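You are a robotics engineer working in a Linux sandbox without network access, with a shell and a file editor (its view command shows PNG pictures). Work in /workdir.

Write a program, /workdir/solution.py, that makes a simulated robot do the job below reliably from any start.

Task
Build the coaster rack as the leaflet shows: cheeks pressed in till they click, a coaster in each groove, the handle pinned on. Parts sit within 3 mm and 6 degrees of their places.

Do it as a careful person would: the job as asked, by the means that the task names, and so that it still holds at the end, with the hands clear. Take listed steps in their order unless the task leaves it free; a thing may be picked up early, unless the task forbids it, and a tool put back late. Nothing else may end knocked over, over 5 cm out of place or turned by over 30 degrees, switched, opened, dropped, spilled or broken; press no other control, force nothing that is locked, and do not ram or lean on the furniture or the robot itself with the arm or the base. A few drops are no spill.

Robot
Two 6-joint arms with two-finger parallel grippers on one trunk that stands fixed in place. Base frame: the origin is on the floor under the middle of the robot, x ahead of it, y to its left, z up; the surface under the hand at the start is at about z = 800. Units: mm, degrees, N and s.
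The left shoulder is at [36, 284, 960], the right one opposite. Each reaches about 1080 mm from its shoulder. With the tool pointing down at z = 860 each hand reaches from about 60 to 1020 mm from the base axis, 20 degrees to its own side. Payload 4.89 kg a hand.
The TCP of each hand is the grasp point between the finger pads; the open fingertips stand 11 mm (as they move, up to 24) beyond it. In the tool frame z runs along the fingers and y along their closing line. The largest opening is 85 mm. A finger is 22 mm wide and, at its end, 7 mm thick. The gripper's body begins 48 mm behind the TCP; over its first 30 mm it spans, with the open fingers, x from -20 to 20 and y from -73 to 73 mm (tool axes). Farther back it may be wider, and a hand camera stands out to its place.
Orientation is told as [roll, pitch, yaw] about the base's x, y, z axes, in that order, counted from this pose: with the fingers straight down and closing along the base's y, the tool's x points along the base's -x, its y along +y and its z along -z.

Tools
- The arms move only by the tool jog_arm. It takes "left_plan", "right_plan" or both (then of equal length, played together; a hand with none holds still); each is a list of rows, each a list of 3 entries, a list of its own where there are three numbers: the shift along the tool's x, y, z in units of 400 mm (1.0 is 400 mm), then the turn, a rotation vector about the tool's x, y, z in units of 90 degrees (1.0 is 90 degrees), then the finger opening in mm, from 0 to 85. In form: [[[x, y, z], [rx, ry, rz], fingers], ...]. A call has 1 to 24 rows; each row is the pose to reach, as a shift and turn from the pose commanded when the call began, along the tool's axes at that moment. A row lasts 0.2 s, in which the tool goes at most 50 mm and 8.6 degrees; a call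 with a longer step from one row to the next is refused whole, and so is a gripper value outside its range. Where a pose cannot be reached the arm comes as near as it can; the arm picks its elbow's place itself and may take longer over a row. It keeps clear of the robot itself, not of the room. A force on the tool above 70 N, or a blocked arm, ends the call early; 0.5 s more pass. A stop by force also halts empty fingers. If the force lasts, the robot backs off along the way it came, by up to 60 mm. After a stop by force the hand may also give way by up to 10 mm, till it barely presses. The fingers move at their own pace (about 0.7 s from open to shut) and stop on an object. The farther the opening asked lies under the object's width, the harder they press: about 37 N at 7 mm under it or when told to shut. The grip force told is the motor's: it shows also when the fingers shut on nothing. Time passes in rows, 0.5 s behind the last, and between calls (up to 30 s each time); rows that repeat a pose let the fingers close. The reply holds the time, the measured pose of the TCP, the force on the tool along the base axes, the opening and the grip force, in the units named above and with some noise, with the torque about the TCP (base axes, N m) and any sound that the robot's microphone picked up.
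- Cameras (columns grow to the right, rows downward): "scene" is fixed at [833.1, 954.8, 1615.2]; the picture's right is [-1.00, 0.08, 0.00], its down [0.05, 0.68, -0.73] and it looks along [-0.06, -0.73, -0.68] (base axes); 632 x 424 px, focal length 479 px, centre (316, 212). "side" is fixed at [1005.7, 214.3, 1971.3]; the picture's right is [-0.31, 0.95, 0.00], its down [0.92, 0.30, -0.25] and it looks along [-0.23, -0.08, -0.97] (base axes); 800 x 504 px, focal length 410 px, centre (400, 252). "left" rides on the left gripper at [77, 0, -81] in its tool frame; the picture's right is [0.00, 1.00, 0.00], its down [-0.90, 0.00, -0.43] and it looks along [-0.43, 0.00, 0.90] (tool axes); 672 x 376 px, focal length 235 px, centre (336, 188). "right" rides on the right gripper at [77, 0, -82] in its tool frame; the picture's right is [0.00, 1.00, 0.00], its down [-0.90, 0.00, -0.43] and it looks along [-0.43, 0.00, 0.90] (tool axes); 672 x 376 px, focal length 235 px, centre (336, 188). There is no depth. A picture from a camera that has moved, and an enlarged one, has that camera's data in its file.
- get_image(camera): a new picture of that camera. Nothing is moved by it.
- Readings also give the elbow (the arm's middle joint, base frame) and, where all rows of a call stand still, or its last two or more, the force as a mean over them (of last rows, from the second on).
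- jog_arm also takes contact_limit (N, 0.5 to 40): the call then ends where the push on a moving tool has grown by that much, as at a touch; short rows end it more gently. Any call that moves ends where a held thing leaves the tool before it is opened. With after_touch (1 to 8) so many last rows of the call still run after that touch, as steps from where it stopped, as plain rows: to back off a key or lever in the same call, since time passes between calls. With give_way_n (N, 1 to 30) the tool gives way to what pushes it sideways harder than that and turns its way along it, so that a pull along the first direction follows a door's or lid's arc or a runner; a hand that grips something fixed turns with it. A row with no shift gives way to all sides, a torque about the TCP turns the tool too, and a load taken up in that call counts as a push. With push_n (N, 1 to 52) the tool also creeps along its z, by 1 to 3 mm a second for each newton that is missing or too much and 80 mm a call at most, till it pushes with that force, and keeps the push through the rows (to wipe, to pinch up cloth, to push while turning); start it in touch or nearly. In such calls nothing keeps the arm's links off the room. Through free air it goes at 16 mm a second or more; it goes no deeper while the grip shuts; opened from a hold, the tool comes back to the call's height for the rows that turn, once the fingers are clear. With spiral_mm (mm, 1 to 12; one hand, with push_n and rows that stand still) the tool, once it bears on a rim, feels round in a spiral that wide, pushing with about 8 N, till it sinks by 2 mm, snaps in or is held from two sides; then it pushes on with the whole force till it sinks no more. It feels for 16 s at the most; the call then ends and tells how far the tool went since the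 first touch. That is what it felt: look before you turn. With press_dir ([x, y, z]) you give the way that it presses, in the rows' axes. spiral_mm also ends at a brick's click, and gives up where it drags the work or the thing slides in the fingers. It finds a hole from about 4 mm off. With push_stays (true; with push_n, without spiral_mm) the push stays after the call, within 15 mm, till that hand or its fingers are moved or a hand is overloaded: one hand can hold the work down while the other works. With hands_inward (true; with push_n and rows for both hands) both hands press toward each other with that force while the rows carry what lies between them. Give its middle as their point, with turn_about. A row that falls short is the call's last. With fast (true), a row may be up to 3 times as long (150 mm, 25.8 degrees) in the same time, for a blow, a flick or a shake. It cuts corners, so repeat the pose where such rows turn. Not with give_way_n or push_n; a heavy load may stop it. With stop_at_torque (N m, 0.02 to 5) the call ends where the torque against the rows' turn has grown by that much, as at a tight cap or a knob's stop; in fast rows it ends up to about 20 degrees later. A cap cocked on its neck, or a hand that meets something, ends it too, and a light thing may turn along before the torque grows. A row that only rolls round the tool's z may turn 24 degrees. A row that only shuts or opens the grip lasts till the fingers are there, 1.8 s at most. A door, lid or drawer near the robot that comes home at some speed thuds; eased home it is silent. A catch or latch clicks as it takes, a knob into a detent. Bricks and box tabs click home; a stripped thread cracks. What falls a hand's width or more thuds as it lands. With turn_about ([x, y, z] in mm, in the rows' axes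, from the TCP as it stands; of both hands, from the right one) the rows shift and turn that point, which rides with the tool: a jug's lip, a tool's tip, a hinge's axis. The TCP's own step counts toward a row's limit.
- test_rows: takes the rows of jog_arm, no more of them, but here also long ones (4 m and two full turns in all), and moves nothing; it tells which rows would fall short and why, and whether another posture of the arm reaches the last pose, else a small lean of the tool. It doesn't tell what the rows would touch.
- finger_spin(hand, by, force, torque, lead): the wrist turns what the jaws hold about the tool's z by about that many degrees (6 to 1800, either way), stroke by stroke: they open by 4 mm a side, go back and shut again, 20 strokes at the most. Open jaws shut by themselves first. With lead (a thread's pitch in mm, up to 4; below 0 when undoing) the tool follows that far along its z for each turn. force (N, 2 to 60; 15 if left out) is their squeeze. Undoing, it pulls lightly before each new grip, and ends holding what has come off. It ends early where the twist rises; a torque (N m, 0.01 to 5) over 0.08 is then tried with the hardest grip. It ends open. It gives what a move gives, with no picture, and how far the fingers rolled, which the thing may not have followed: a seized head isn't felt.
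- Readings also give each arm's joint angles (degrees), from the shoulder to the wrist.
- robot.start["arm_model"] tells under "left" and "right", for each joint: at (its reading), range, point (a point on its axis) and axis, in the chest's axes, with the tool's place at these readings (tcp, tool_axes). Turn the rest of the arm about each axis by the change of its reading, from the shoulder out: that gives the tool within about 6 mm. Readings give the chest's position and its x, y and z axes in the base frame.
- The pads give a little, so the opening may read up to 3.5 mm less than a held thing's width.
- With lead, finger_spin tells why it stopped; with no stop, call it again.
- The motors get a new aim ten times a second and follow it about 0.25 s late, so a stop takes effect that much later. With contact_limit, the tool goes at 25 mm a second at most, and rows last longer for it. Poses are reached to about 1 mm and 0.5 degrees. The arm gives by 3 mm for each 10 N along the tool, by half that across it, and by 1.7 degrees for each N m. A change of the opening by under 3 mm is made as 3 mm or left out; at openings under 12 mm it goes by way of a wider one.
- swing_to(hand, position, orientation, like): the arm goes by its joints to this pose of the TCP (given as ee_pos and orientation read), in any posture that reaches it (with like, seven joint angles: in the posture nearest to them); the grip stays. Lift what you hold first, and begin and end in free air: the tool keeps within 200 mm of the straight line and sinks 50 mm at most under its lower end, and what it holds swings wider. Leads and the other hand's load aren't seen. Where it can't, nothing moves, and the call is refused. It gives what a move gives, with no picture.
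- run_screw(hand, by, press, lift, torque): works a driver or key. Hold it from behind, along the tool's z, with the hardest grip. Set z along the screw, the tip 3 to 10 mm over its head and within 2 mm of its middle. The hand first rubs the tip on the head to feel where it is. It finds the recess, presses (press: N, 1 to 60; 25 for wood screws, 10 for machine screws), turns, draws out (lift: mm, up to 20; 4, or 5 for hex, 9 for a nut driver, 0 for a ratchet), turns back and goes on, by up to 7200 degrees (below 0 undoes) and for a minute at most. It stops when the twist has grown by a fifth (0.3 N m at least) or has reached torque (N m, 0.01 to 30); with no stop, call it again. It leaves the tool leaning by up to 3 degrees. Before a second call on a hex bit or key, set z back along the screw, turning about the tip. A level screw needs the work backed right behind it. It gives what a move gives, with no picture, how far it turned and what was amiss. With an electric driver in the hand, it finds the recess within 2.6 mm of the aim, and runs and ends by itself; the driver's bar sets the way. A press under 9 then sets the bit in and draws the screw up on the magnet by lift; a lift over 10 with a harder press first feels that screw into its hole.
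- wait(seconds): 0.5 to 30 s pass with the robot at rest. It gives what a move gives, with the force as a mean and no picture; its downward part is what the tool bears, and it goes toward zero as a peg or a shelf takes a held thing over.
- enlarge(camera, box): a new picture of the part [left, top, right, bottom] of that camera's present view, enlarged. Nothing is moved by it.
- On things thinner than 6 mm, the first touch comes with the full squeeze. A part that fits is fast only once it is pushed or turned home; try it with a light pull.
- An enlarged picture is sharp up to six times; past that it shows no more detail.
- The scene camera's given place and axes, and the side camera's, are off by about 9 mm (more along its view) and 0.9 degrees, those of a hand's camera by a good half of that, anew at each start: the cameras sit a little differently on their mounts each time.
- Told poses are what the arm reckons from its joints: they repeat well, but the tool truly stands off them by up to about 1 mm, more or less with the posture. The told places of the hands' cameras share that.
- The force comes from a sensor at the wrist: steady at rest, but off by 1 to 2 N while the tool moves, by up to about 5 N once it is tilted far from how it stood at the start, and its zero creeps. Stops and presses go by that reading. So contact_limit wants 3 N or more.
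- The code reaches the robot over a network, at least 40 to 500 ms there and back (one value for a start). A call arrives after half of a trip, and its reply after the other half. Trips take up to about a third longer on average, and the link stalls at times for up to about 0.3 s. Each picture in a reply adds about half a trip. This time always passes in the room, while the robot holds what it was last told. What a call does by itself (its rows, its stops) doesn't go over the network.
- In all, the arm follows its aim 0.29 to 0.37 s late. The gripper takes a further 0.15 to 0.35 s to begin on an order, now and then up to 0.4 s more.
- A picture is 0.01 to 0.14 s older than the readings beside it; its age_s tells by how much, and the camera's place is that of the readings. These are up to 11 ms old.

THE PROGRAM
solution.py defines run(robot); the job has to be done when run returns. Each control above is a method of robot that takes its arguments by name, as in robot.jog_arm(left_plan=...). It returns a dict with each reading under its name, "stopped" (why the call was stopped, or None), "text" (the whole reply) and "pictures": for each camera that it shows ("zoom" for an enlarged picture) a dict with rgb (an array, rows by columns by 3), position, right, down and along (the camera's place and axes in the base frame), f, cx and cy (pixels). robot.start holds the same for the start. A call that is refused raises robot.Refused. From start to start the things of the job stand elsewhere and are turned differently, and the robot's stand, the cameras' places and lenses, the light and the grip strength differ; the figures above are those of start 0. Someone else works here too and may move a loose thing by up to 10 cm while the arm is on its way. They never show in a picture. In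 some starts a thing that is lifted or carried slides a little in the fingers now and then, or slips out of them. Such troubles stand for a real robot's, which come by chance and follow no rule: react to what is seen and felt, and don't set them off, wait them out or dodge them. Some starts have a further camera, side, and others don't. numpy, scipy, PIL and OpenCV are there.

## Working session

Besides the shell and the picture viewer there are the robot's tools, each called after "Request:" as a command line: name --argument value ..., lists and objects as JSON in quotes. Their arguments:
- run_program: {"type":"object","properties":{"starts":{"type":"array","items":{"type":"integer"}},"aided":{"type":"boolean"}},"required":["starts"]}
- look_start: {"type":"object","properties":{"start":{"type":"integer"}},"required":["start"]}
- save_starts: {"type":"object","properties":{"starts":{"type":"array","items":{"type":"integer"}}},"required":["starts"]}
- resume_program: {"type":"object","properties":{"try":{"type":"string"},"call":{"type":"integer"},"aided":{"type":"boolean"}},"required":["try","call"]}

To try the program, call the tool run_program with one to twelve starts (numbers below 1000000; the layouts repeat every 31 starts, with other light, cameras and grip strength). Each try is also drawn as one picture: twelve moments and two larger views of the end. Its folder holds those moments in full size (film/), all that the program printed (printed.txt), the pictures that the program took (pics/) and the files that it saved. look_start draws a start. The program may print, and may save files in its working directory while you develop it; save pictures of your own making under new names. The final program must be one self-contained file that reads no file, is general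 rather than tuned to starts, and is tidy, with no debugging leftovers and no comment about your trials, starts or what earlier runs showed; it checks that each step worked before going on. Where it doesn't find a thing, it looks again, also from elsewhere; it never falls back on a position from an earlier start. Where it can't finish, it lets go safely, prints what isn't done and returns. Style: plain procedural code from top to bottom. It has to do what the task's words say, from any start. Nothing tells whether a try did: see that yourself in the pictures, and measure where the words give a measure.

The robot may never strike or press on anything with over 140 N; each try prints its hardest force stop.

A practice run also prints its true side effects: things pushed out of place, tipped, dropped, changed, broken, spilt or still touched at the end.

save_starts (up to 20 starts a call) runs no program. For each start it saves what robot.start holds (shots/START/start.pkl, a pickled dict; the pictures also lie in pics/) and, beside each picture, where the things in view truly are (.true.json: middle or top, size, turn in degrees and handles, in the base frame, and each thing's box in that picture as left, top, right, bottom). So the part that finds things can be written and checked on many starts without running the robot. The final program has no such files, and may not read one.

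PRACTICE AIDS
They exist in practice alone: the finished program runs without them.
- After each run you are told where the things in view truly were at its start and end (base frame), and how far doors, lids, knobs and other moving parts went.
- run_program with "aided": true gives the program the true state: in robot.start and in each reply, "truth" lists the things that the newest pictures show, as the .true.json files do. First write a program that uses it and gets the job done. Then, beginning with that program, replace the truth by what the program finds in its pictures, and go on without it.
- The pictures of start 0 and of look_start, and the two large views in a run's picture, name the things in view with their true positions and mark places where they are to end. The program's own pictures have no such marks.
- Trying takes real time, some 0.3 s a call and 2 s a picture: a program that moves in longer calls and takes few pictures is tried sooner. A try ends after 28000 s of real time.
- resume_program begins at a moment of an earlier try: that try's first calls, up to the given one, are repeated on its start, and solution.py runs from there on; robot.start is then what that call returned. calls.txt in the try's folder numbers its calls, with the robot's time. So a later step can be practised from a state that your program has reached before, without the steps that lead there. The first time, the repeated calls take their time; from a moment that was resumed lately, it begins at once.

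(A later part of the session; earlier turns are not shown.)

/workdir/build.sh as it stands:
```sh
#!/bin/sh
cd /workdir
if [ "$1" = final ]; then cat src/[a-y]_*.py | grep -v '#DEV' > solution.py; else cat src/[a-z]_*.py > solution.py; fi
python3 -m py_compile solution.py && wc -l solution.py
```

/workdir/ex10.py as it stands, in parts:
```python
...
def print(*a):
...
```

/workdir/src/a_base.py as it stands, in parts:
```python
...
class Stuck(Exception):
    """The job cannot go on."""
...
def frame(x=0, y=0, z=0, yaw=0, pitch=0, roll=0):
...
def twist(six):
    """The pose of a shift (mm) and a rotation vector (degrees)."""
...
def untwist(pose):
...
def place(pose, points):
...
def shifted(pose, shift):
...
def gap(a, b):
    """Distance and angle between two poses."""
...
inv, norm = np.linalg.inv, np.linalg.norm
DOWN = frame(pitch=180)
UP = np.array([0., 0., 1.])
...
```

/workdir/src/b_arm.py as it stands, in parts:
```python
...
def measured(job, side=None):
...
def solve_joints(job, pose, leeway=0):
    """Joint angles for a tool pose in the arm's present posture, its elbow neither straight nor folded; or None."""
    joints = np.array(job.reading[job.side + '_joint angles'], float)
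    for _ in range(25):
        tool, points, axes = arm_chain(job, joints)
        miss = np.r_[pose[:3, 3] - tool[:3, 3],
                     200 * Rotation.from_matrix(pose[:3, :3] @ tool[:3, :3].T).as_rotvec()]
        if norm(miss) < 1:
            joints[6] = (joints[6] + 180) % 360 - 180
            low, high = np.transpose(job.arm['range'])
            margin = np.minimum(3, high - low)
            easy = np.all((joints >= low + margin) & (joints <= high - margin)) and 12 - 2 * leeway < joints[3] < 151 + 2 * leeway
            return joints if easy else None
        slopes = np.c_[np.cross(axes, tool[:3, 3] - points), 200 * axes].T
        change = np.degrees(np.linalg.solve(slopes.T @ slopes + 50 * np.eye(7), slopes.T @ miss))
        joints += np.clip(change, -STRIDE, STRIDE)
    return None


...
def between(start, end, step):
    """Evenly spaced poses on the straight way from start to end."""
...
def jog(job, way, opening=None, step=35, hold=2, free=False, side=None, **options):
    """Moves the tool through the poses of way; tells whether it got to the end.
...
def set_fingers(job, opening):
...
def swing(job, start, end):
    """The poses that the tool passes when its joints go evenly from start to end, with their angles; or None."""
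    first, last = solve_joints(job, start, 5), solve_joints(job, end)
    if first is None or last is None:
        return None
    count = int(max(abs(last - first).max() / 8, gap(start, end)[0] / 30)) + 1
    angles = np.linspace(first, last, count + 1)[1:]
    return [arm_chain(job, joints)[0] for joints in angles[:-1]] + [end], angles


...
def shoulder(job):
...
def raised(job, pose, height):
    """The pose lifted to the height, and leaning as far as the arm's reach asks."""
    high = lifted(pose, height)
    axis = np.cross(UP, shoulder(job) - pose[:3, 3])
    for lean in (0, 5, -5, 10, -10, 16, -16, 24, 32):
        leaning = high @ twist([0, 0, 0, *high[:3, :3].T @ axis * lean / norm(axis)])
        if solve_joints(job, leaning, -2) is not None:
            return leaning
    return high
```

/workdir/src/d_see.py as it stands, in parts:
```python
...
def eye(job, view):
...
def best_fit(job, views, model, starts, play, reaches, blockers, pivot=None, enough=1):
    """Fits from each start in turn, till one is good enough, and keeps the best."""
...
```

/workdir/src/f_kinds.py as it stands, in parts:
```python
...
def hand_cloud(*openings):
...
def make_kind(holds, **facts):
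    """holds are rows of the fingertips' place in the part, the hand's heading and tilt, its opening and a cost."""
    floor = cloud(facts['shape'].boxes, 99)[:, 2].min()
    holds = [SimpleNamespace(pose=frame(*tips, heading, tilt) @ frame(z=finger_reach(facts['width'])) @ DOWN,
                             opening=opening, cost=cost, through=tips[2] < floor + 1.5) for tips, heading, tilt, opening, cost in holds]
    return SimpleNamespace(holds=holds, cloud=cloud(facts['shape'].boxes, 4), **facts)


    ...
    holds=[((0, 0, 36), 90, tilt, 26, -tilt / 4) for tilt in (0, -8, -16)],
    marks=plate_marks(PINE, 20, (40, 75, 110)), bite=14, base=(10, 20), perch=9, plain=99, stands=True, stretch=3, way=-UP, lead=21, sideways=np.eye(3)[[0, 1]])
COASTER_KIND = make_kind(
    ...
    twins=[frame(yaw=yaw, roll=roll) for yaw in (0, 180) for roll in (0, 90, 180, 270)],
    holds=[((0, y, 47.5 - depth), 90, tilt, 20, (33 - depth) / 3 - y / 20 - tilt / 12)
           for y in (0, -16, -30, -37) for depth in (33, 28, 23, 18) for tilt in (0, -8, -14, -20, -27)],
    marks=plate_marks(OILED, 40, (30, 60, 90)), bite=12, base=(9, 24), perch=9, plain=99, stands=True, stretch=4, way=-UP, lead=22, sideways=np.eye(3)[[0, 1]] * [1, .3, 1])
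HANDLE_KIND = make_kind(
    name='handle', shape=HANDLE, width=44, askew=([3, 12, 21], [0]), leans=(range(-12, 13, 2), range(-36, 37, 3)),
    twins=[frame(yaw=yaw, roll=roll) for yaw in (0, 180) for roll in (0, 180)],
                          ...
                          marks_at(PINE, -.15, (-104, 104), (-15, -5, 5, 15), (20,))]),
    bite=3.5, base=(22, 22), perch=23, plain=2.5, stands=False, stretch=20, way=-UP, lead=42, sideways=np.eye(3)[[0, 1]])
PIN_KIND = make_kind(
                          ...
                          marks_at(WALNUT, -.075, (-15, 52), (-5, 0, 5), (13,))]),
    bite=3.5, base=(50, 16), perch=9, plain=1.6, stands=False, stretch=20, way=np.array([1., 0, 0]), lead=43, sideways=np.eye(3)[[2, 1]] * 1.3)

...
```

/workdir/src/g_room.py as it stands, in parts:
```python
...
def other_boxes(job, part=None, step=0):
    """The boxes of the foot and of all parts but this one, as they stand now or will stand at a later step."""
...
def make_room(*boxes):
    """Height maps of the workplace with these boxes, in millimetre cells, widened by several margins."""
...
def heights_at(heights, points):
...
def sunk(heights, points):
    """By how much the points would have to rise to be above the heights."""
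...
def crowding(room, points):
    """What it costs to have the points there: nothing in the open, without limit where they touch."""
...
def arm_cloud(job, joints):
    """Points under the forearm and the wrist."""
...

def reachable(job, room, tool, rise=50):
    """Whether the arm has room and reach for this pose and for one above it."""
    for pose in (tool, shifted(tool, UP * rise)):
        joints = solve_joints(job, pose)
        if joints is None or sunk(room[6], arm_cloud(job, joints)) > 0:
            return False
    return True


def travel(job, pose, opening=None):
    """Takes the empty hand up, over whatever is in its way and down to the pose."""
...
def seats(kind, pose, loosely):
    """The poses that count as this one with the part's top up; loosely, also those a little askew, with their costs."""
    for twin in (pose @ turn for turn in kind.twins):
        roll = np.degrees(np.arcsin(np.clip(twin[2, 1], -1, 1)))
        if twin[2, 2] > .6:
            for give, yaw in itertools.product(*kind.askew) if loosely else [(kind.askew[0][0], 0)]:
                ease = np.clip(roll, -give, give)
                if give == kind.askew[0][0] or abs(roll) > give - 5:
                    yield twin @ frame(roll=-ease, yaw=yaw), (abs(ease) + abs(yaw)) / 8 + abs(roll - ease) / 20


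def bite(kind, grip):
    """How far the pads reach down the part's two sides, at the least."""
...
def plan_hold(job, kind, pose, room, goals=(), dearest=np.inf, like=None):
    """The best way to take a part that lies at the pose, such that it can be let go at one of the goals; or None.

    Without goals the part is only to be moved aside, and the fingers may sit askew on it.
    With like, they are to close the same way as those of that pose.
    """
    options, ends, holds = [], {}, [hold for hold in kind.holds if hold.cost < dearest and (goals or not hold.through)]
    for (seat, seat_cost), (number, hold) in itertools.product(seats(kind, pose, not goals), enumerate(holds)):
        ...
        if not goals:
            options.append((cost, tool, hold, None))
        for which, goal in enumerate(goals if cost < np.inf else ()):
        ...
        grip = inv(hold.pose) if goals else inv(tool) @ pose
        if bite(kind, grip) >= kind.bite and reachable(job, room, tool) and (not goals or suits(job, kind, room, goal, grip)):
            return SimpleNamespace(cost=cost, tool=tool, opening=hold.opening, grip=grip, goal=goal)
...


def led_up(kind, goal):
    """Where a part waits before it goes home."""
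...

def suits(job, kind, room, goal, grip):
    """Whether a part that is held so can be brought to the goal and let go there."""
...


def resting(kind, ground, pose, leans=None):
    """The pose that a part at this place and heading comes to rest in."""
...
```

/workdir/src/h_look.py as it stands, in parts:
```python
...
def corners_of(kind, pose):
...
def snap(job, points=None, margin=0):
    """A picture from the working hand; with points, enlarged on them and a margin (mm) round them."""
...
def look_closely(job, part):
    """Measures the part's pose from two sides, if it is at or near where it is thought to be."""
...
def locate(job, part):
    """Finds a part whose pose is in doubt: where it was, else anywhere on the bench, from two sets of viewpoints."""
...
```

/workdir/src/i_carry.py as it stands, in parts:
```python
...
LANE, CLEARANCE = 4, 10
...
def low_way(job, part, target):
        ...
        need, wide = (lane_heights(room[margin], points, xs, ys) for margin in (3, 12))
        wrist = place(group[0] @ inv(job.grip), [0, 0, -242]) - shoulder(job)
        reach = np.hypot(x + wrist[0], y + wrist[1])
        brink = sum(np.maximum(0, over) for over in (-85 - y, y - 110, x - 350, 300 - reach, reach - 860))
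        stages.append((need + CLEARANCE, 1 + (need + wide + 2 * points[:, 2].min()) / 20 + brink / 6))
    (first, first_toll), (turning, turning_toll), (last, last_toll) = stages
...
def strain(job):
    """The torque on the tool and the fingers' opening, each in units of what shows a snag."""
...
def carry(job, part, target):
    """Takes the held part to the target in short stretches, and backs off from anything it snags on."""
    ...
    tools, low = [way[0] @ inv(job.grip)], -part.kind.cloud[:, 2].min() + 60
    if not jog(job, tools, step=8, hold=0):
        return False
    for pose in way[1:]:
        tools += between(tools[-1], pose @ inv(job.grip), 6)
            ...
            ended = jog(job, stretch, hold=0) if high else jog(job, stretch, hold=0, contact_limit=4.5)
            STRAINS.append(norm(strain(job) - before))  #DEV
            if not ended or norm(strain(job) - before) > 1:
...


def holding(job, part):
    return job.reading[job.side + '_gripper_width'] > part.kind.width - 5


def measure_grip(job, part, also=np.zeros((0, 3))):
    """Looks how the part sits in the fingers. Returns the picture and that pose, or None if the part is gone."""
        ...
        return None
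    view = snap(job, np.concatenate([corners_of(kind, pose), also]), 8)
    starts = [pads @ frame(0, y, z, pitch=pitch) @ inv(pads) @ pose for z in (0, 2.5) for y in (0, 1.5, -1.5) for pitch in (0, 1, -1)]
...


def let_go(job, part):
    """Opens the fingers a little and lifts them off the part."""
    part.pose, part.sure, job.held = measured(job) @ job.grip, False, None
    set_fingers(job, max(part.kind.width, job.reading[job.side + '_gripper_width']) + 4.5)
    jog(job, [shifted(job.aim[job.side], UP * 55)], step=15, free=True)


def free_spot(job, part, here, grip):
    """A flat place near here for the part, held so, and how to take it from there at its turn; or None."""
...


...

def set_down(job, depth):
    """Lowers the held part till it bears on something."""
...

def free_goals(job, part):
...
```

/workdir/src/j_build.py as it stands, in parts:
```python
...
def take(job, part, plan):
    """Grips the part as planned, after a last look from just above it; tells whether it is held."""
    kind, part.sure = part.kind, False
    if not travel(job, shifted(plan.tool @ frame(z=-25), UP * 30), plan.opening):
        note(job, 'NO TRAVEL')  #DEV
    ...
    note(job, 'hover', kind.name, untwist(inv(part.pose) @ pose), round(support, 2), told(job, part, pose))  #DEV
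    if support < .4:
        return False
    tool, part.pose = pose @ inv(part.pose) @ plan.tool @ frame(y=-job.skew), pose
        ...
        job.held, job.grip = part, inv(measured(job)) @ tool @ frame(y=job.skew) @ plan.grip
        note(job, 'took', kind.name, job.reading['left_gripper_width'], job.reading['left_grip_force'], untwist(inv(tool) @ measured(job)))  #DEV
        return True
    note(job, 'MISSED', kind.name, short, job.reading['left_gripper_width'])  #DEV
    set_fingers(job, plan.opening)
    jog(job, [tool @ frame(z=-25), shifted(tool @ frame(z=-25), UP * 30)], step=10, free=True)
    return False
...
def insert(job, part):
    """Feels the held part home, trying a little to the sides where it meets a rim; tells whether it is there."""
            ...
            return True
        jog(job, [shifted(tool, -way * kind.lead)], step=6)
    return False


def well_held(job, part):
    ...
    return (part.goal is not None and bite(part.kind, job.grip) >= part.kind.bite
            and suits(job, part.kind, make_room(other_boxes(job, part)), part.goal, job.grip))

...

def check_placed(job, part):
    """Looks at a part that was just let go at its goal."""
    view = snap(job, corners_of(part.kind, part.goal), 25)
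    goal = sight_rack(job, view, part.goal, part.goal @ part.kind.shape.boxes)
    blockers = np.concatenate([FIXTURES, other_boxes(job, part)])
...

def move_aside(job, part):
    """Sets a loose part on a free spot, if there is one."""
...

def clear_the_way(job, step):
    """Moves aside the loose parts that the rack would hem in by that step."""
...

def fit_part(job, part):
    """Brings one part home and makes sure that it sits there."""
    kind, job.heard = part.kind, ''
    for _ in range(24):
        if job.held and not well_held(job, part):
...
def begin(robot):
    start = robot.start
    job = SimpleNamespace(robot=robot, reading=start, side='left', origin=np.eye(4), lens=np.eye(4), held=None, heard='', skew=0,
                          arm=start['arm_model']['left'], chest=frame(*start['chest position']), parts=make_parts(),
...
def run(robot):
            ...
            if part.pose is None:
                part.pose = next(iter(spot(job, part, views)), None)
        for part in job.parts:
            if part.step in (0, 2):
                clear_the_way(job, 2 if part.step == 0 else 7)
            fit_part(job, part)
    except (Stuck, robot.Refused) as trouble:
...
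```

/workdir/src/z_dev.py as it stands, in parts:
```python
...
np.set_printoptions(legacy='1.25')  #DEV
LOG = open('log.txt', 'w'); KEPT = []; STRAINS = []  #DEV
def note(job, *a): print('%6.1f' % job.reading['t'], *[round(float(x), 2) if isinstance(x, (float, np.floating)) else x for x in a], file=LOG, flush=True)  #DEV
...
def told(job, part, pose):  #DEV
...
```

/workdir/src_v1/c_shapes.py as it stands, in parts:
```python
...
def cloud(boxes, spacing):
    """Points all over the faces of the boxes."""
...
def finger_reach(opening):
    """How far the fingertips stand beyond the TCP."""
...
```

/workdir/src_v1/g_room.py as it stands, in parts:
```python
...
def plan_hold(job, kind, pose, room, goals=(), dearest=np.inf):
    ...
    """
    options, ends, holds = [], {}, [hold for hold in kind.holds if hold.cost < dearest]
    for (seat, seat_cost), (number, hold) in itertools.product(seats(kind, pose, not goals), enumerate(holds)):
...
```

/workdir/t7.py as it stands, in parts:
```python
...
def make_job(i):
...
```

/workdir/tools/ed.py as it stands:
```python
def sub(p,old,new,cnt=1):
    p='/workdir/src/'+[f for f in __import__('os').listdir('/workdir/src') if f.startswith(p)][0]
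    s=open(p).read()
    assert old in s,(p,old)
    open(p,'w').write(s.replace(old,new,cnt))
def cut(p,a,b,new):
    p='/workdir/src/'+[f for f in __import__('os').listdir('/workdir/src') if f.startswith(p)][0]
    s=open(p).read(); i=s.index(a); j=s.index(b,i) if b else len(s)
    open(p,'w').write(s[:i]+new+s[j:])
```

```bash
cd /workdir && cp -r src src_v2 && python3 - <<'EOF'
import sys; sys.path.insert(0,'tools')
from ed import *
sub('b_','''            margin = np.minimum(3, high - low)
            easy = np.all((joints >= low + margin) & (joints <= high - margin)) and 12 - 2 * leeway < joints[3] < 151 + 2 * leeway
            return joints if easy else None''','''            margin = np.minimum(3 - leeway, high - low)
            within = np.all((joints >= low + margin) & (joints <= high - margin))
            return joints if within and 18 - 3.5 * leeway < joints[3] < 150 + 1.5 * leeway else None''')
sub('b_','first, last = solve_joints(job, start, 5), solve_joints(job, end)','first, last = solve_joints(job, start, 5), solve_joints(job, end, 3)')
sub('b_','solve_joints(job, leaning, -2)','solve_joints(job, leaning, -1)')
cut('f_','    floor = cloud(','    return SimpleNamespace(holds','''    holds = [SimpleNamespace(pose=frame(*tips, heading, tilt) @ frame(z=finger_reach(facts['width'])) @ DOWN,
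                             opening=opening, cost=cost) for tips, heading, tilt, opening, cost in holds]
''')
sub('f_','''(33 - depth) / 3 - y / 20 - tilt / 12)
           for y in (0, -16, -30, -37) for depth in (33, 28, 23, 18) for tilt in (0, -8, -14, -20, -27)],''','''(33 - depth) / 3 + abs(y) / 20 + abs(tilt) / 12)
           for y in (0, 16, -16, -30, -37) for depth in (33, 28, 23, 18) for tilt in (0, 8, -8, -14, -20, -27)],''')
sub('f_','base=(10, 20), perch=9','footprint=(10, 20), base=(10, 20), perch=9')
sub('f_','base=(9, 24), perch=9','footprint=(9, 48), base=(9, 24), perch=9')
sub('f_','base=(22, 22), perch=23, plain=2.5','footprint=(95, 22), base=(7, 12), perch=23, plain=3.5')
sub('f_','base=(50, 16), perch=9','footprint=(50, 16), base=(50, 16), perch=9')
sub('f_','askew=([3, 12, 21], [0])','askew=([3, 12, 21, 30], [0])')
sub('g_','''def reachable(job, room, tool, rise=50):''','''def reachable(job, room, tool, rise=50, leeway=0):''')
sub('g_','''        joints = solve_joints(job, pose)
        if joints is None or sunk(room[6], arm_cloud(job, joints)) > 0:''','''        joints = solve_joints(job, pose, leeway)
        if joints is None or sunk(room[6], arm_cloud(job, joints)) > leeway:''')
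sub('g_',"if hold.cost < dearest and (goals or not hold.through)]","if hold.cost < dearest]")
cut('g_','def suits(','def resting','''def suits(job, kind, room, goal, grip, leeway=0):
    """Whether a part that is held so can be brought to the goal and let go there."""
    tool = goal @ inv(grip)
    return (sunk(room[0], place(tool, hand_cloud(kind.width + 4))) < 0 and reachable(job, room, tool, 50, leeway)
            and reachable(job, room, led_up(kind, goal) @ inv(grip), 15, leeway))


''')
# low_way
sub('i_','''        wrist = place(group[0] @ inv(job.grip), [0, 0, -242]) - shoulder(job)
        reach = np.hypot(x + wrist[0], y + wrist[1])
        brink = sum(np.maximum(0, over) for over in (-85 - y, y - 110, x - 350, 300 - reach, reach - 860))
        stages.append((need + CLEARANCE, 1 + (need + wide + 2 * points[:, 2].min()) / 20 + brink / 6))''','''        over = need + CLEARANCE + job.headroom
        wrists = [place(turn @ inv(job.grip), [0, 0, -242]) - shoulder(job) for turn in group]
        spans = np.array([norm(np.dstack([x, y, over]) + wrist, axis=2) for wrist in wrists])
        brink = sum(np.maximum(0, excess) for excess in (-85 - y, y - 110, x - 350, spans.max(0) - 875))
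        beyond = np.maximum(0, np.maximum(330 - spans.min(0), spans.max(0) - 905))
        stages.append((over, 1 + (need + wide + 2 * points[:, 2].min()) / 20 + brink / 6 + 5 * beyond))''')
cut('i_','''            STRAINS.append''','''def holding''','''            if not ended or (norm(strain(job) - before) > 1 and has_shifted(job, part)):
                note(job, 'SNAG', ended, strain(job) - before, (job.aim['left'] @ job.grip)[:3, 3])  #DEV
                if holding(job, part):
                    jog(job, between(job.aim[job.side], start, 4)[:4], step=6)
                if job.held and not ended and not has_shifted(job, part):
                    job.headroom = (job.headroom + 12) % 36
                return False
    return True


def has_shifted(job, part):
    """Whether a look shows the part to have slid in the fingers, or out of them."""
    grip = job.grip
    return measure_grip(job, part) is None or job.grip is not grip


''')
sub('i_','''    if not jog(job, tools, step=8, hold=0):
        return False''','''    if not jog(job, tools, step=8, hold=0):
        measure_grip(job, part)
        return False''')
cut('i_','''    view = snap(job, np.concatenate([corners_of''','def let_go','''    view, blockers = snap(job, np.concatenate([corners_of(kind, pose), also]), 8), other_boxes(job, part)
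    likely = [pose] + [square for square in [squared(pose, pads)] if gap(square, pose)[1] > 3]
    starts = [pads @ frame(0, y, z, pitch=pitch) @ inv(pads) @ start
              for z in (0, 2.5) for y in (0, 1.5, -1.5) for pitch in (0, 1, -1) for start in likely]
    seen, support = best_fit(job, [view], kind.shape, starts, [1.2, 1.5, 1.2, .8, 1, .4], (2, 1.2, .8, .6), blockers, pads, .87)
    note(job, 'grip', kind.name, untwist(inv(pads) @ seen @ inv(pose) @ pads), round(support, 2), told(job, part, seen))  #DEV
    if support < .78:
        starts = [shifted(pads @ frame(x, pitch=pitch) @ inv(pads) @ start, -UP * drop)
                  for x in (0, -4, 4) for drop in np.arange(-4, bite(kind, job.grip), 4) for start in likely
                  for pitch in (0, -2, 2, -4, 4, -6.5, 6.5, -9, 9, -12, 12, -16, 16, -21, 21, -27, 27)]
        slid, better = best_fit(job, [view], kind.shape, starts, [4, 1, 4, 2, 3, .4], (2.5, 2, 1.5, 1, .7), blockers, pads, .85)
        note(job, 'slid?', untwist(inv(pads) @ slid @ inv(pose) @ pads), round(better, 2), told(job, part, slid))  #DEV
        if better > support + .08:
            seen, support = slid, better
    if support < .6:
        return view, job.grip
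    distance, angle = gap(seen, pose)
    if distance > 3.2 or angle > 2.2:
        job.grip = inv(tool) @ seen
    if support > .8 and len(likely) == 1:
        between_pads = inv(pads) @ seen
        normal = between_pads[:3, abs(between_pads[1, :3]).argmax()]
        job.skew += (normal @ between_pads[:3, 3] / normal[1] - job.skew) / 2
    return view, inv(tool) @ seen


def squared(pose, pads):
    """The pose turned about the pads till a face of the part lies flat on them."""
    axes = (inv(pads) @ pose)[:3, :3]
    normal = axes[:, abs(axes[1]).argmax()]
    turn = np.cross(normal * np.sign(normal[1]), [0, 1, 0])
    return pads @ twist([0, 0, 0, *np.degrees(turn / np.sinc(np.arcsin(norm(turn)) / np.pi))]) @ inv(pads) @ pose


''')
cut('i_','def free_spot','def set_down','''def steady_spots(kind):
    """All places (x, y, z, heading) on the bench, the board and its fixtures that would bear the part."""
    (length, width), spots = kind.footprint, []
    under = np.array([(x, y, 0) for x in np.linspace(-length, length, length + 1) for y in np.linspace(-width, width, 9)])
    corners = [np.all(under[:, :2] * signs >= kind.base, axis=1) for signs in itertools.product((1, -1), repeat=2)]
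    middles, bare = np.array(list(itertools.product(range(-270, 351, 10), range(-80, 121, 5), [0]))), make_room()[0]
    for yaw in range(0, 360, 90):
        heights = heights_at(bare, middles[:, None] + place(frame(yaw=yaw), under))
        tops = heights.max(1)
        steady = np.all([heights[:, corner].max(1) == tops for corner in corners], axis=0) & (tops <= kind.perch)
        spots += [(x, y, top, yaw) for (x, y, _), top in zip(middles[steady], tops[steady])]
    return spots


def free_spot(job, part, here, grip):
    """A place near here for the part, held so, and how to take it from there at its turn; or None.

    lift is how far over that place the part is to be let go, as the fingertips stand out below it.
    """
    kind = part.kind
    now, later = make_room(other_boxes(job, part)), make_room(other_boxes(job, part, part.step))
    ground = {margin: np.maximum(now[margin], later[margin]) for margin in now}
    rest, hand = resting(kind, 0 * now[0], np.eye(4)), hand_cloud(kind.width + 8)
    heading = np.degrees(np.arctan2(here[1, 0], here[0, 0]))
    spots = sorted((np.hypot(x - here[0, 3], y - here[1, 3]) / 60 + np.hypot(x, y + 28) / 200
                    + abs((yaw - heading + 180) % 360 - 180) / 45, x, y, z, yaw) for x, y, z, yaw in steady_spots(kind))
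    best, limit = None, np.inf
    for cost, *spot in itertools.takewhile(lambda spot: spot[0] < limit, spots):
        pose = frame(*spot) @ rest
        cost += crowding(ground, place(pose, kind.cloud[::5] + UP * 2))
        if cost >= limit:
            continue
        lift = max(0, sunk(now[1], place(pose @ inv(grip), hand)))
        tool = shifted(pose @ inv(grip), UP * (lift + 3))
        cost += lift / 3 + crowding(now, place(tool, hand))
        if cost < limit and lift <= kind.fall and reachable(job, now, tool):
            plan = plan_hold(job, kind, pose, later, free_goals(job, part), kind.plain, tool if kind.stands else None)
            if plan and (best is None or cost + plan.cost < best.cost):
                best = SimpleNamespace(cost=cost + plan.cost, pose=pose, plan=plan, lift=lift)
                limit = cost + min(1, plan.cost / 4)
    note(job, 'spot', kind.name, best and (round(best.cost, 1), untwist(best.pose), round(best.lift, 1)))  #DEV
    return best


def put_aside(job, part):
    """Sets the held part down on a free spot, else where it was. One that stands on edge is taken anew at once."""
    spot = free_spot(job, part, job.aim[job.side] @ job.grip, job.grip) or SimpleNamespace(pose=part.pose, plan=None, lift=0)
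    if not carry(job, part, shifted(spot.pose, UP * (spot.lift + CLEARANCE))):
        return
    set_down(job, CLEARANCE + 6)
    if spot.plan is None or not part.kind.stands:
        let_go(job, part)
        part.pose = spot.pose
        return
    pose = shifted(measured(job) @ job.grip, UP * (spot.pose - measured(job) @ job.grip)[2, 3])
    set_fingers(job, part.kind.width + 7)
    jog(job, [pose @ inv(spot.pose) @ spot.plan.tool @ frame(y=-job.skew)], step=4, contact_limit=5)
    set_fingers(job, 0)
    job.grip, part.pose, part.goal = inv(measured(job)) @ pose, pose, spot.plan.goal
    jog(job, [shifted(job.aim[job.side], UP * CLEARANCE)], step=5)
    measure_grip(job, part)


''')
for a,b in (('plain=99, stands=True, stretch=3','fall=0, plain=99, stands=True, stretch=3'),('plain=99, stands=True, stretch=4','fall=0, plain=99, stands=True, stretch=4'),('plain=3.5','fall=16, plain=3.5'),('plain=1.6','fall=5, plain=1.6')): sub('f_',a,b)
sub('j_','if support < .4:\n        return False','if support < .6:\n        return False')
sub('j_','''untwist(inv(tool) @ measured(job)))  #DEV
        return True''','''untwist(inv(tool) @ measured(job)))  #DEV
        return plan.goal is not None or measure_grip(job, part) is not None''')
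sub('j_','''        jog(job, [shifted(tool, -way * kind.lead)], step=6)
    return False''','''        jog(job, [shifted(tool, -way * kind.lead)], step=6)
    part.goal = None
    return False''')
sub('j_','part.goal, job.grip))','part.goal, job.grip, 3))')
cut('j_','def clear_the_way','def fit_part','''def clear_the_way(job):
    """Moves aside the loose parts that would be hard to take at their turn."""
    for part in job.parts:
        if not part.kind.stands and part.pose is not None:
            now, later = make_room(other_boxes(job, part)), make_room(other_boxes(job, part, part.step))
            plans = plan_hold(job, part.kind, part.pose, now), plan_hold(job, part.kind, part.pose, later, part.goals)
            cost_now, cost_later = (plan.cost if plan else 99 for plan in plans)
            note(job, 'hemmed?', part.kind.name, round(cost_now, 1), round(cost_later, 1))  #DEV
            if cost_later > cost_now + 7:
                move_aside(job, part)
            part.sure = False


''')
sub('j_','''                check_placed(job, part)
            elif job.held:
                measure_grip(job, part)
''','''                check_placed(job, part)
''')
sub('j_',"kind, job.heard = part.kind, ''","kind, job.heard, job.headroom = part.kind, '', 0")
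sub('j_','for _ in range(24):','for _ in range(30):')
sub('j_',"heard='', skew=0,","heard='', skew=0, headroom=0,")
sub('j_','''                part.pose = next(iter(spot(job, part, views)), None)
''','''                part.pose = next(iter(spot(job, part, views)), None)
        for part in job.parts:
            if part.pose is not None and not part.sure:
                look_closely(job, part)
''')
sub('j_','clear_the_way(job, 2 if part.step == 0 else 7)','clear_the_way(job)')
sub('z_','; STRAINS = []','')
EOF
./build.sh
cat > t15.py <<'EOF'
exec(open('t7.py').read().split("if __name__")[0])
def show(plan,kind):
    if plan is None: return 'NONE'
    hold=inv(plan.grip); tip=place(hold,[0,0,finger_reach(kind.width)]); 
    return '%.1f[%d,%d,%d t%d b%d]'%(plan.cost,*tip.round(),round(np.degrees(np.arccos(min(1,-plan.tool[2,2])))),bite(kind,plan.grip))
def one(i):
    job=make_job(i); out=[]; t=time.time()
    for step in (0,2):
      if step==2:
        for p in job.parts[:2]: p.pose,p.done=p.goals[0],True
      for p in job.parts[6:]:
        now,late=make_room(other_boxes(job,p)),make_room(other_boxes(job,p,p.step))
        a,b=plan_hold(job,p.kind,p.pose,now),plan_hold(job,p.kind,p.pose,late,p.goals)
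        ca,cb=(q.cost if q else 99 for q in (a,b))
        if cb>ca+7:
            s=free_spot(job,p,a.tool@a.grip,a.grip)
            out.append('%d%s %s>%s'%(step,p.kind.name[0],show(a,p.kind),s and '(%d,%d,%d l%d)%.0f'%(*s.pose[:3,3],s.lift,s.plan.cost)))
            if s: p.pose=s.pose
        elif step==2: out.append('%s%.0f'%(p.kind.name[0],cb))
    return '%2d %s %.0fs'%(i,' '.join(out),time.time()-t)
if __name__=='__main__':
    import multiprocessing
    with multiprocessing.Pool(2) as P:
        for s in P.map(one,range(31)): print(s)
EOF
time python3 t15.py
```

```text
1416 solution.py
 0 h6 p3 p6 3s
 1 0h 0.0[0,0,-11 t0 b17]>(20,70,22 l0)9 2h 0.0[0,0,-11 t0 b16]>(20,70,22 l0)9 p6 p3 6s
 2 0h 3.9[0,0,-5 t12 b10]>(40,70,22 l0)7 h6 p4 p2 6s
 3 h8 p4 p5 4s
 4 h4 p3 p3 2s
 5 0h 0.0[0,0,-11 t0 b17]>(-20,70,22 l0)9 2h 0.0[0,0,-11 t0 b17]>(-20,70,22 l0)9 p7 p3 6s
 6 0h 0.0[0,0,-11 t0 b17]>(-20,70,22 l0)9 2h 0.0[0,0,-11 t0 b17]>(-20,70,22 l0)9 p9 p2 6s
 7 h4 p3 p9 3s
 8 h3 p4 p2 4s
 9 0h 0.0[0,0,-11 t0 b17]>(20,70,22 l0)9 0p 3.9[-5,0,3 t6 b4]>(250,-75,17 l0)2 2h 0.0[0,0,-11 t0 b16]>(20,70,22 l0)9 p2 p3 7s
10 0h 0.0[0,0,-11 t0 b17]>(-20,70,22 l0)9 2h 0.0[0,0,-11 t0 b17]>(-20,70,22 l0)9 p10 p7 6s
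11 h6 p5 p4 3s
12 0h 2.0[0,0,-11 t0 b17]>(-20,70,22 l0)9 2h 0.0[0,0,-11 t0 b17]>(-20,70,22 l0)9 p4 p3 6s
13 0p 3.1[-5,0,-2 t8 b3]>(120,50,17 l0)4 h99 p4 p4 10s
14 0h 0.0[0,0,-11 t0 b17]>(20,70,22 l0)9 2h 0.0[0,0,-11 t0 b16]>(20,70,22 l0)9 p4 p6 6s
15 0h 5.3[-20,3,-7 t9 b5]>(40,70,22 l4)7 h6 p3 p6 6s
16 0h 7.6[-72,-1,-3 t10 b3]>(-30,70,22 l2)9 2h 1.0[-20,0,-11 t0 b17]>(-40,70,22 l0)7 p2 p3 11s
17 0h 3.7[0,0,-11 t0 b16]>(20,70,22 l0)9 2h 0.0[0,0,-11 t0 b16]>(20,70,22 l0)9 p3 p3 6s
18 0h 0.0[0,0,-11 t0 b17]>(-20,70,22 l0)9 2h 0.0[0,0,-11 t0 b17]>(-20,70,22 l0)9 p7 p5 6s
19 h4 p2 p3 3s
20 h3 p5 p3 4s
21 0p 8.7[-5,0,2 t28 b5]>(210,-75,17 l0)2 h5 p2 p3 4s
22 0h 0.7[0,0,-11 t0 b17]>(-20,70,22 l0)9 0p 2.0[-5,0,-4 t10 b12]>(340,-65,8 l0)3 2h 0.0[0,0,-11 t0 b16]>(-20,70,22 l0)9 p3 p2 8s
23 h4 p4 p3 3s
24 0p 9.1[-5,0,2 t36 b10]>(110,55,17 l0)3 h6 p3 p5 4s
25 0p 3.9[-5,0,3 t6 b4]>(250,-75,17 l0)2 h2 p2 p3 3s
26 0h 0.0[0,0,-11 t0 b17]>(-20,70,22 l0)9 2h 0.0[0,0,-11 t0 b17]>(-20,70,22 l0)9 p2 p2 6s
27 h8 p7 p3 3s
28 h4 p9 p7 3s
29 h3 p6 p3 4s
30 h6 p3 p3 5s
real	1m18.519s
user	2m25.682s
sys	0m3.300s
```

```bash
cd /workdir && cat > t17.py <<'EOF'
exec(open('t7.py').read().split("if __name__")[0])
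import collections
job=make_job(int(sys.argv[1])); p=job.parts[6]; kind=p.kind; room=make_room(other_boxes(job,p))
print(untwist(p.pose), shoulder(job))
for seat,sc in seats(kind,p.pose,True):
    C=collections.Counter()
    for h in kind.holds:
        tool=seat@h.pose
        c=crowding(room,place(tool,hand_cloud(h.opening,kind.width)))
        if c==np.inf: C['hit']+=1; continue
        if bite(kind,inv(tool)@p.pose)<kind.bite: C['bite']+=1; continue
        if solve_joints(job,tool) is None: C['ik']+=1; continue
        if solve_joints(job,shifted(tool,UP*50)) is None: C['ik50']+=1; continue
        if not reachable(job,room,tool): C['arm']+=1; continue
        C['ok']+=1
    print(Rotation.from_matrix(seat[:3,:3]).as_euler('ZYX',degrees=True),dict(C))
EOF
python3 t17.py 13
```

```text
[ 87.43 106.89  13.96   0.3   34.92 175.58] [ 185.86 -749.42  159.9 ]
[179.    0.   19.5] {'hit': 576, 'ik': 72}
[179.    0.   10.5] {'bite': 132, 'ik50': 12, 'ik': 44, 'hit': 460}
[179.    0.    1.5] {'bite': 220, 'hit': 428}
[ -1.    0.  -19.5] {'hit': 576, 'ik': 72}
[ -1.    0.  -10.5] {'bite': 132, 'ik': 44, 'ik50': 12, 'hit': 460}
[-1.   0.  -1.5] {'bite': 220, 'hit': 428}
```

```bash
cd /workdir && python3 - <<'EOF'
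import sys; sys.path.insert(0,'tools')
from ed import *
sub('f_','askew=([3, 12, 21, 30], [0])','askew=([3, 9, 15, 21, 27], [0])')
sub('g_','if bite(kind, grip) >= kind.bite and reachable(job, room, tool) and (not goals or suits(job, kind, room, goal, grip)):',
 '''if (bite(kind, grip) >= kind.bite and reachable(job, room, tool, 50 if goals else 22)
                and (not goals or suits(job, kind, room, goal, grip))):''')
sub('g_','abs(roll) > give - 5','abs(roll) > give - 4')
sub('j_','''    if not travel(job, shifted(plan.tool @ frame(z=-25), UP * 30), plan.opening):''','''    hover = raised(job, plan.tool @ frame(z=-25), plan.tool[2, 3] + 54)
    if not travel(job, hover, plan.opening):''')
sub('j_','''shifted(tool @ frame(z=-25), UP * 30)], step=10, free=True)''','''hover], step=10, free=True)''')
sub('b_','solve_joints(job, leaning, -1)','solve_joints(job, leaning, 0 if lean else 1)')
sub('i_','limit = cost + min(1, plan.cost / 4)','limit = cost + min(2, plan.cost - 3)')
sub('i_','''    set_fingers(job, max(part.kind.width, job.reading[job.side + '_gripper_width']) + 4.5)
    jog(job, [shifted(job.aim[job.side], UP * 55)], step=15, free=True)''','''    set_fingers(job, max(part.kind.width, job.reading[job.side + '_gripper_width']) + 4.5)
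    start = job.aim[job.side]
    jog(job, [shifted(start, UP * 25), raised(job, start, start[2, 3] + 55)], step=15, free=True)''')
cut('j_','def move_aside','def fit_part','''def move_aside(job, part, dearest):
    """Sets a loose part on a free spot, if there is one from where it costs less than that to take it."""
    for _ in range(12):
        if job.held:
            put_aside(job, part)
            if not job.held:
                return
            continue
        if not part.sure:
            locate(job, part)
        plan = plan_hold(job, part.kind, part.pose, make_room(other_boxes(job, part)))
        spot = plan and free_spot(job, part, plan.tool @ plan.grip, plan.grip)
        if spot is None or spot.plan.cost > dearest:
            return
        note(job, 'loose plan', part.kind.name, plan.cost, untwist(inv(plan.grip)), plan.opening)  #DEV
        take(job, part, plan)
    if job.held:
        raise Stuck(f'a {part.kind.name} could not be moved aside')


def clear_the_way(job):
    """Moves aside the loose parts that would be hard to take at their turn."""
    for part in job.parts:
        if not part.kind.stands and part.pose is not None:
            now, later = make_room(other_boxes(job, part)), make_room(other_boxes(job, part, part.step))
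            plans = plan_hold(job, part.kind, part.pose, now), plan_hold(job, part.kind, part.pose, later, part.goals)
            cost_now, cost_later = (plan.cost if plan else 99 for plan in plans)
            note(job, 'hemmed?', part.kind.name, round(cost_now, 1), round(cost_later, 1))  #DEV
            if cost_later > max(cost_now + 4, 11):
                move_aside(job, part, cost_later - 4)
            part.sure = False


''')
EOF
./build.sh; sed -i 's/if cb>ca+7/if cb>max(ca+4,11)/' t15.py; time python3 t15.py | grep '>\|99'
```

```text
1420 solution.py
 1 0h 0.0[0,0,-11 t0 b17]>(40,70,22 l3)7 h6 p6 p3 5s
 2 0h 3.9[0,0,-5 t12 b10]>(40,70,22 l0)7 h6 p4 p2 6s
 5 0h 0.0[0,0,-11 t0 b17]>(-40,70,22 l3)7 h6 p7 p3 5s
 6 0h 0.0[0,0,-11 t0 b17]>(-40,70,22 l3)7 h7 p9 p2 5s
 9 0h 0.0[0,0,-11 t0 b17]>(40,70,22 l3)7 0p 3.9[-5,0,3 t6 b4]>(240,-75,17 l0)2 h6 p2 p3 6s
10 0h 0.0[0,0,-11 t0 b17]>(-40,70,22 l3)7 h6 p10 p7 5s
12 0h 2.0[0,0,-11 t0 b17]>(-40,70,22 l3)7 h6 p4 p3 5s
13 0h 3.2[0,-1,-5 t8 b5]>(20,70,22 l0)9 0p 3.1[-5,0,-2 t8 b3]>(250,75,17 l0)2 h9 p2 p4 8s
14 0h 0.0[0,0,-11 t0 b17]>(40,70,22 l3)7 h6 p4 p6 5s
15 0h 5.3[-20,3,-7 t9 b5]>(40,70,22 l4)7 h6 p3 p6 6s
16 0h 7.5[-72,0,-3 t10 b7]>(-30,70,22 l1)9 h9 p2 p3 10s
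17 0h 3.7[0,0,-11 t0 b16]>(40,70,22 l3)7 h6 p3 p3 6s
18 0h 0.0[0,0,-11 t0 b17]>(-40,70,22 l3)7 h6 p7 p5 5s
21 0p 8.7[-5,0,2 t28 b5]>(200,-75,17 l0)2 h5 p2 p3 4s
22 0p 2.0[-5,0,-4 t10 b12]>(120,65,17 l3)3 h10 p3 p2 5s
24 0p 9.1[-5,0,2 t36 b10]>(110,55,17 l0)3 h6 p3 p5 4s
25 0p 3.9[-5,0,3 t6 b4]>(240,-75,17 l0)2 h2 p2 p3 3s
26 0h 0.0[0,0,-11 t0 b17]>(-40,70,22 l3)7 h6 p2 p2 5s
real	1m12.790s
user	2m17.094s
sys	0m2.678s
```

```bash
cd /workdir && python3 - <<'EOF'
import sys; sys.path.insert(0,'tools')
from ed import *
sub('f_','''    holds = [SimpleNamespace(pose=frame(*tips, heading, tilt) @ frame(z=finger_reach(facts['width'])) @ DOWN,
                             opening=opening, cost=cost) for tips, heading, tilt, opening, cost in holds]''','''    floor = cloud(facts['shape'].boxes, 99)[:, 2].min()
    holds = [SimpleNamespace(pose=frame(*tips, heading, tilt) @ frame(z=finger_reach(facts['width'])) @ DOWN,
                             opening=opening, cost=cost, jut=max(0, floor - tips[2]))
             for tips, heading, tilt, opening, cost in holds]''')
sub('g_','options.append((cost, tool, hold, None))','options.append((cost + hold.jut / 2, tool, hold, None))')
EOF
./build.sh
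```

```text
1422 solution.py
```

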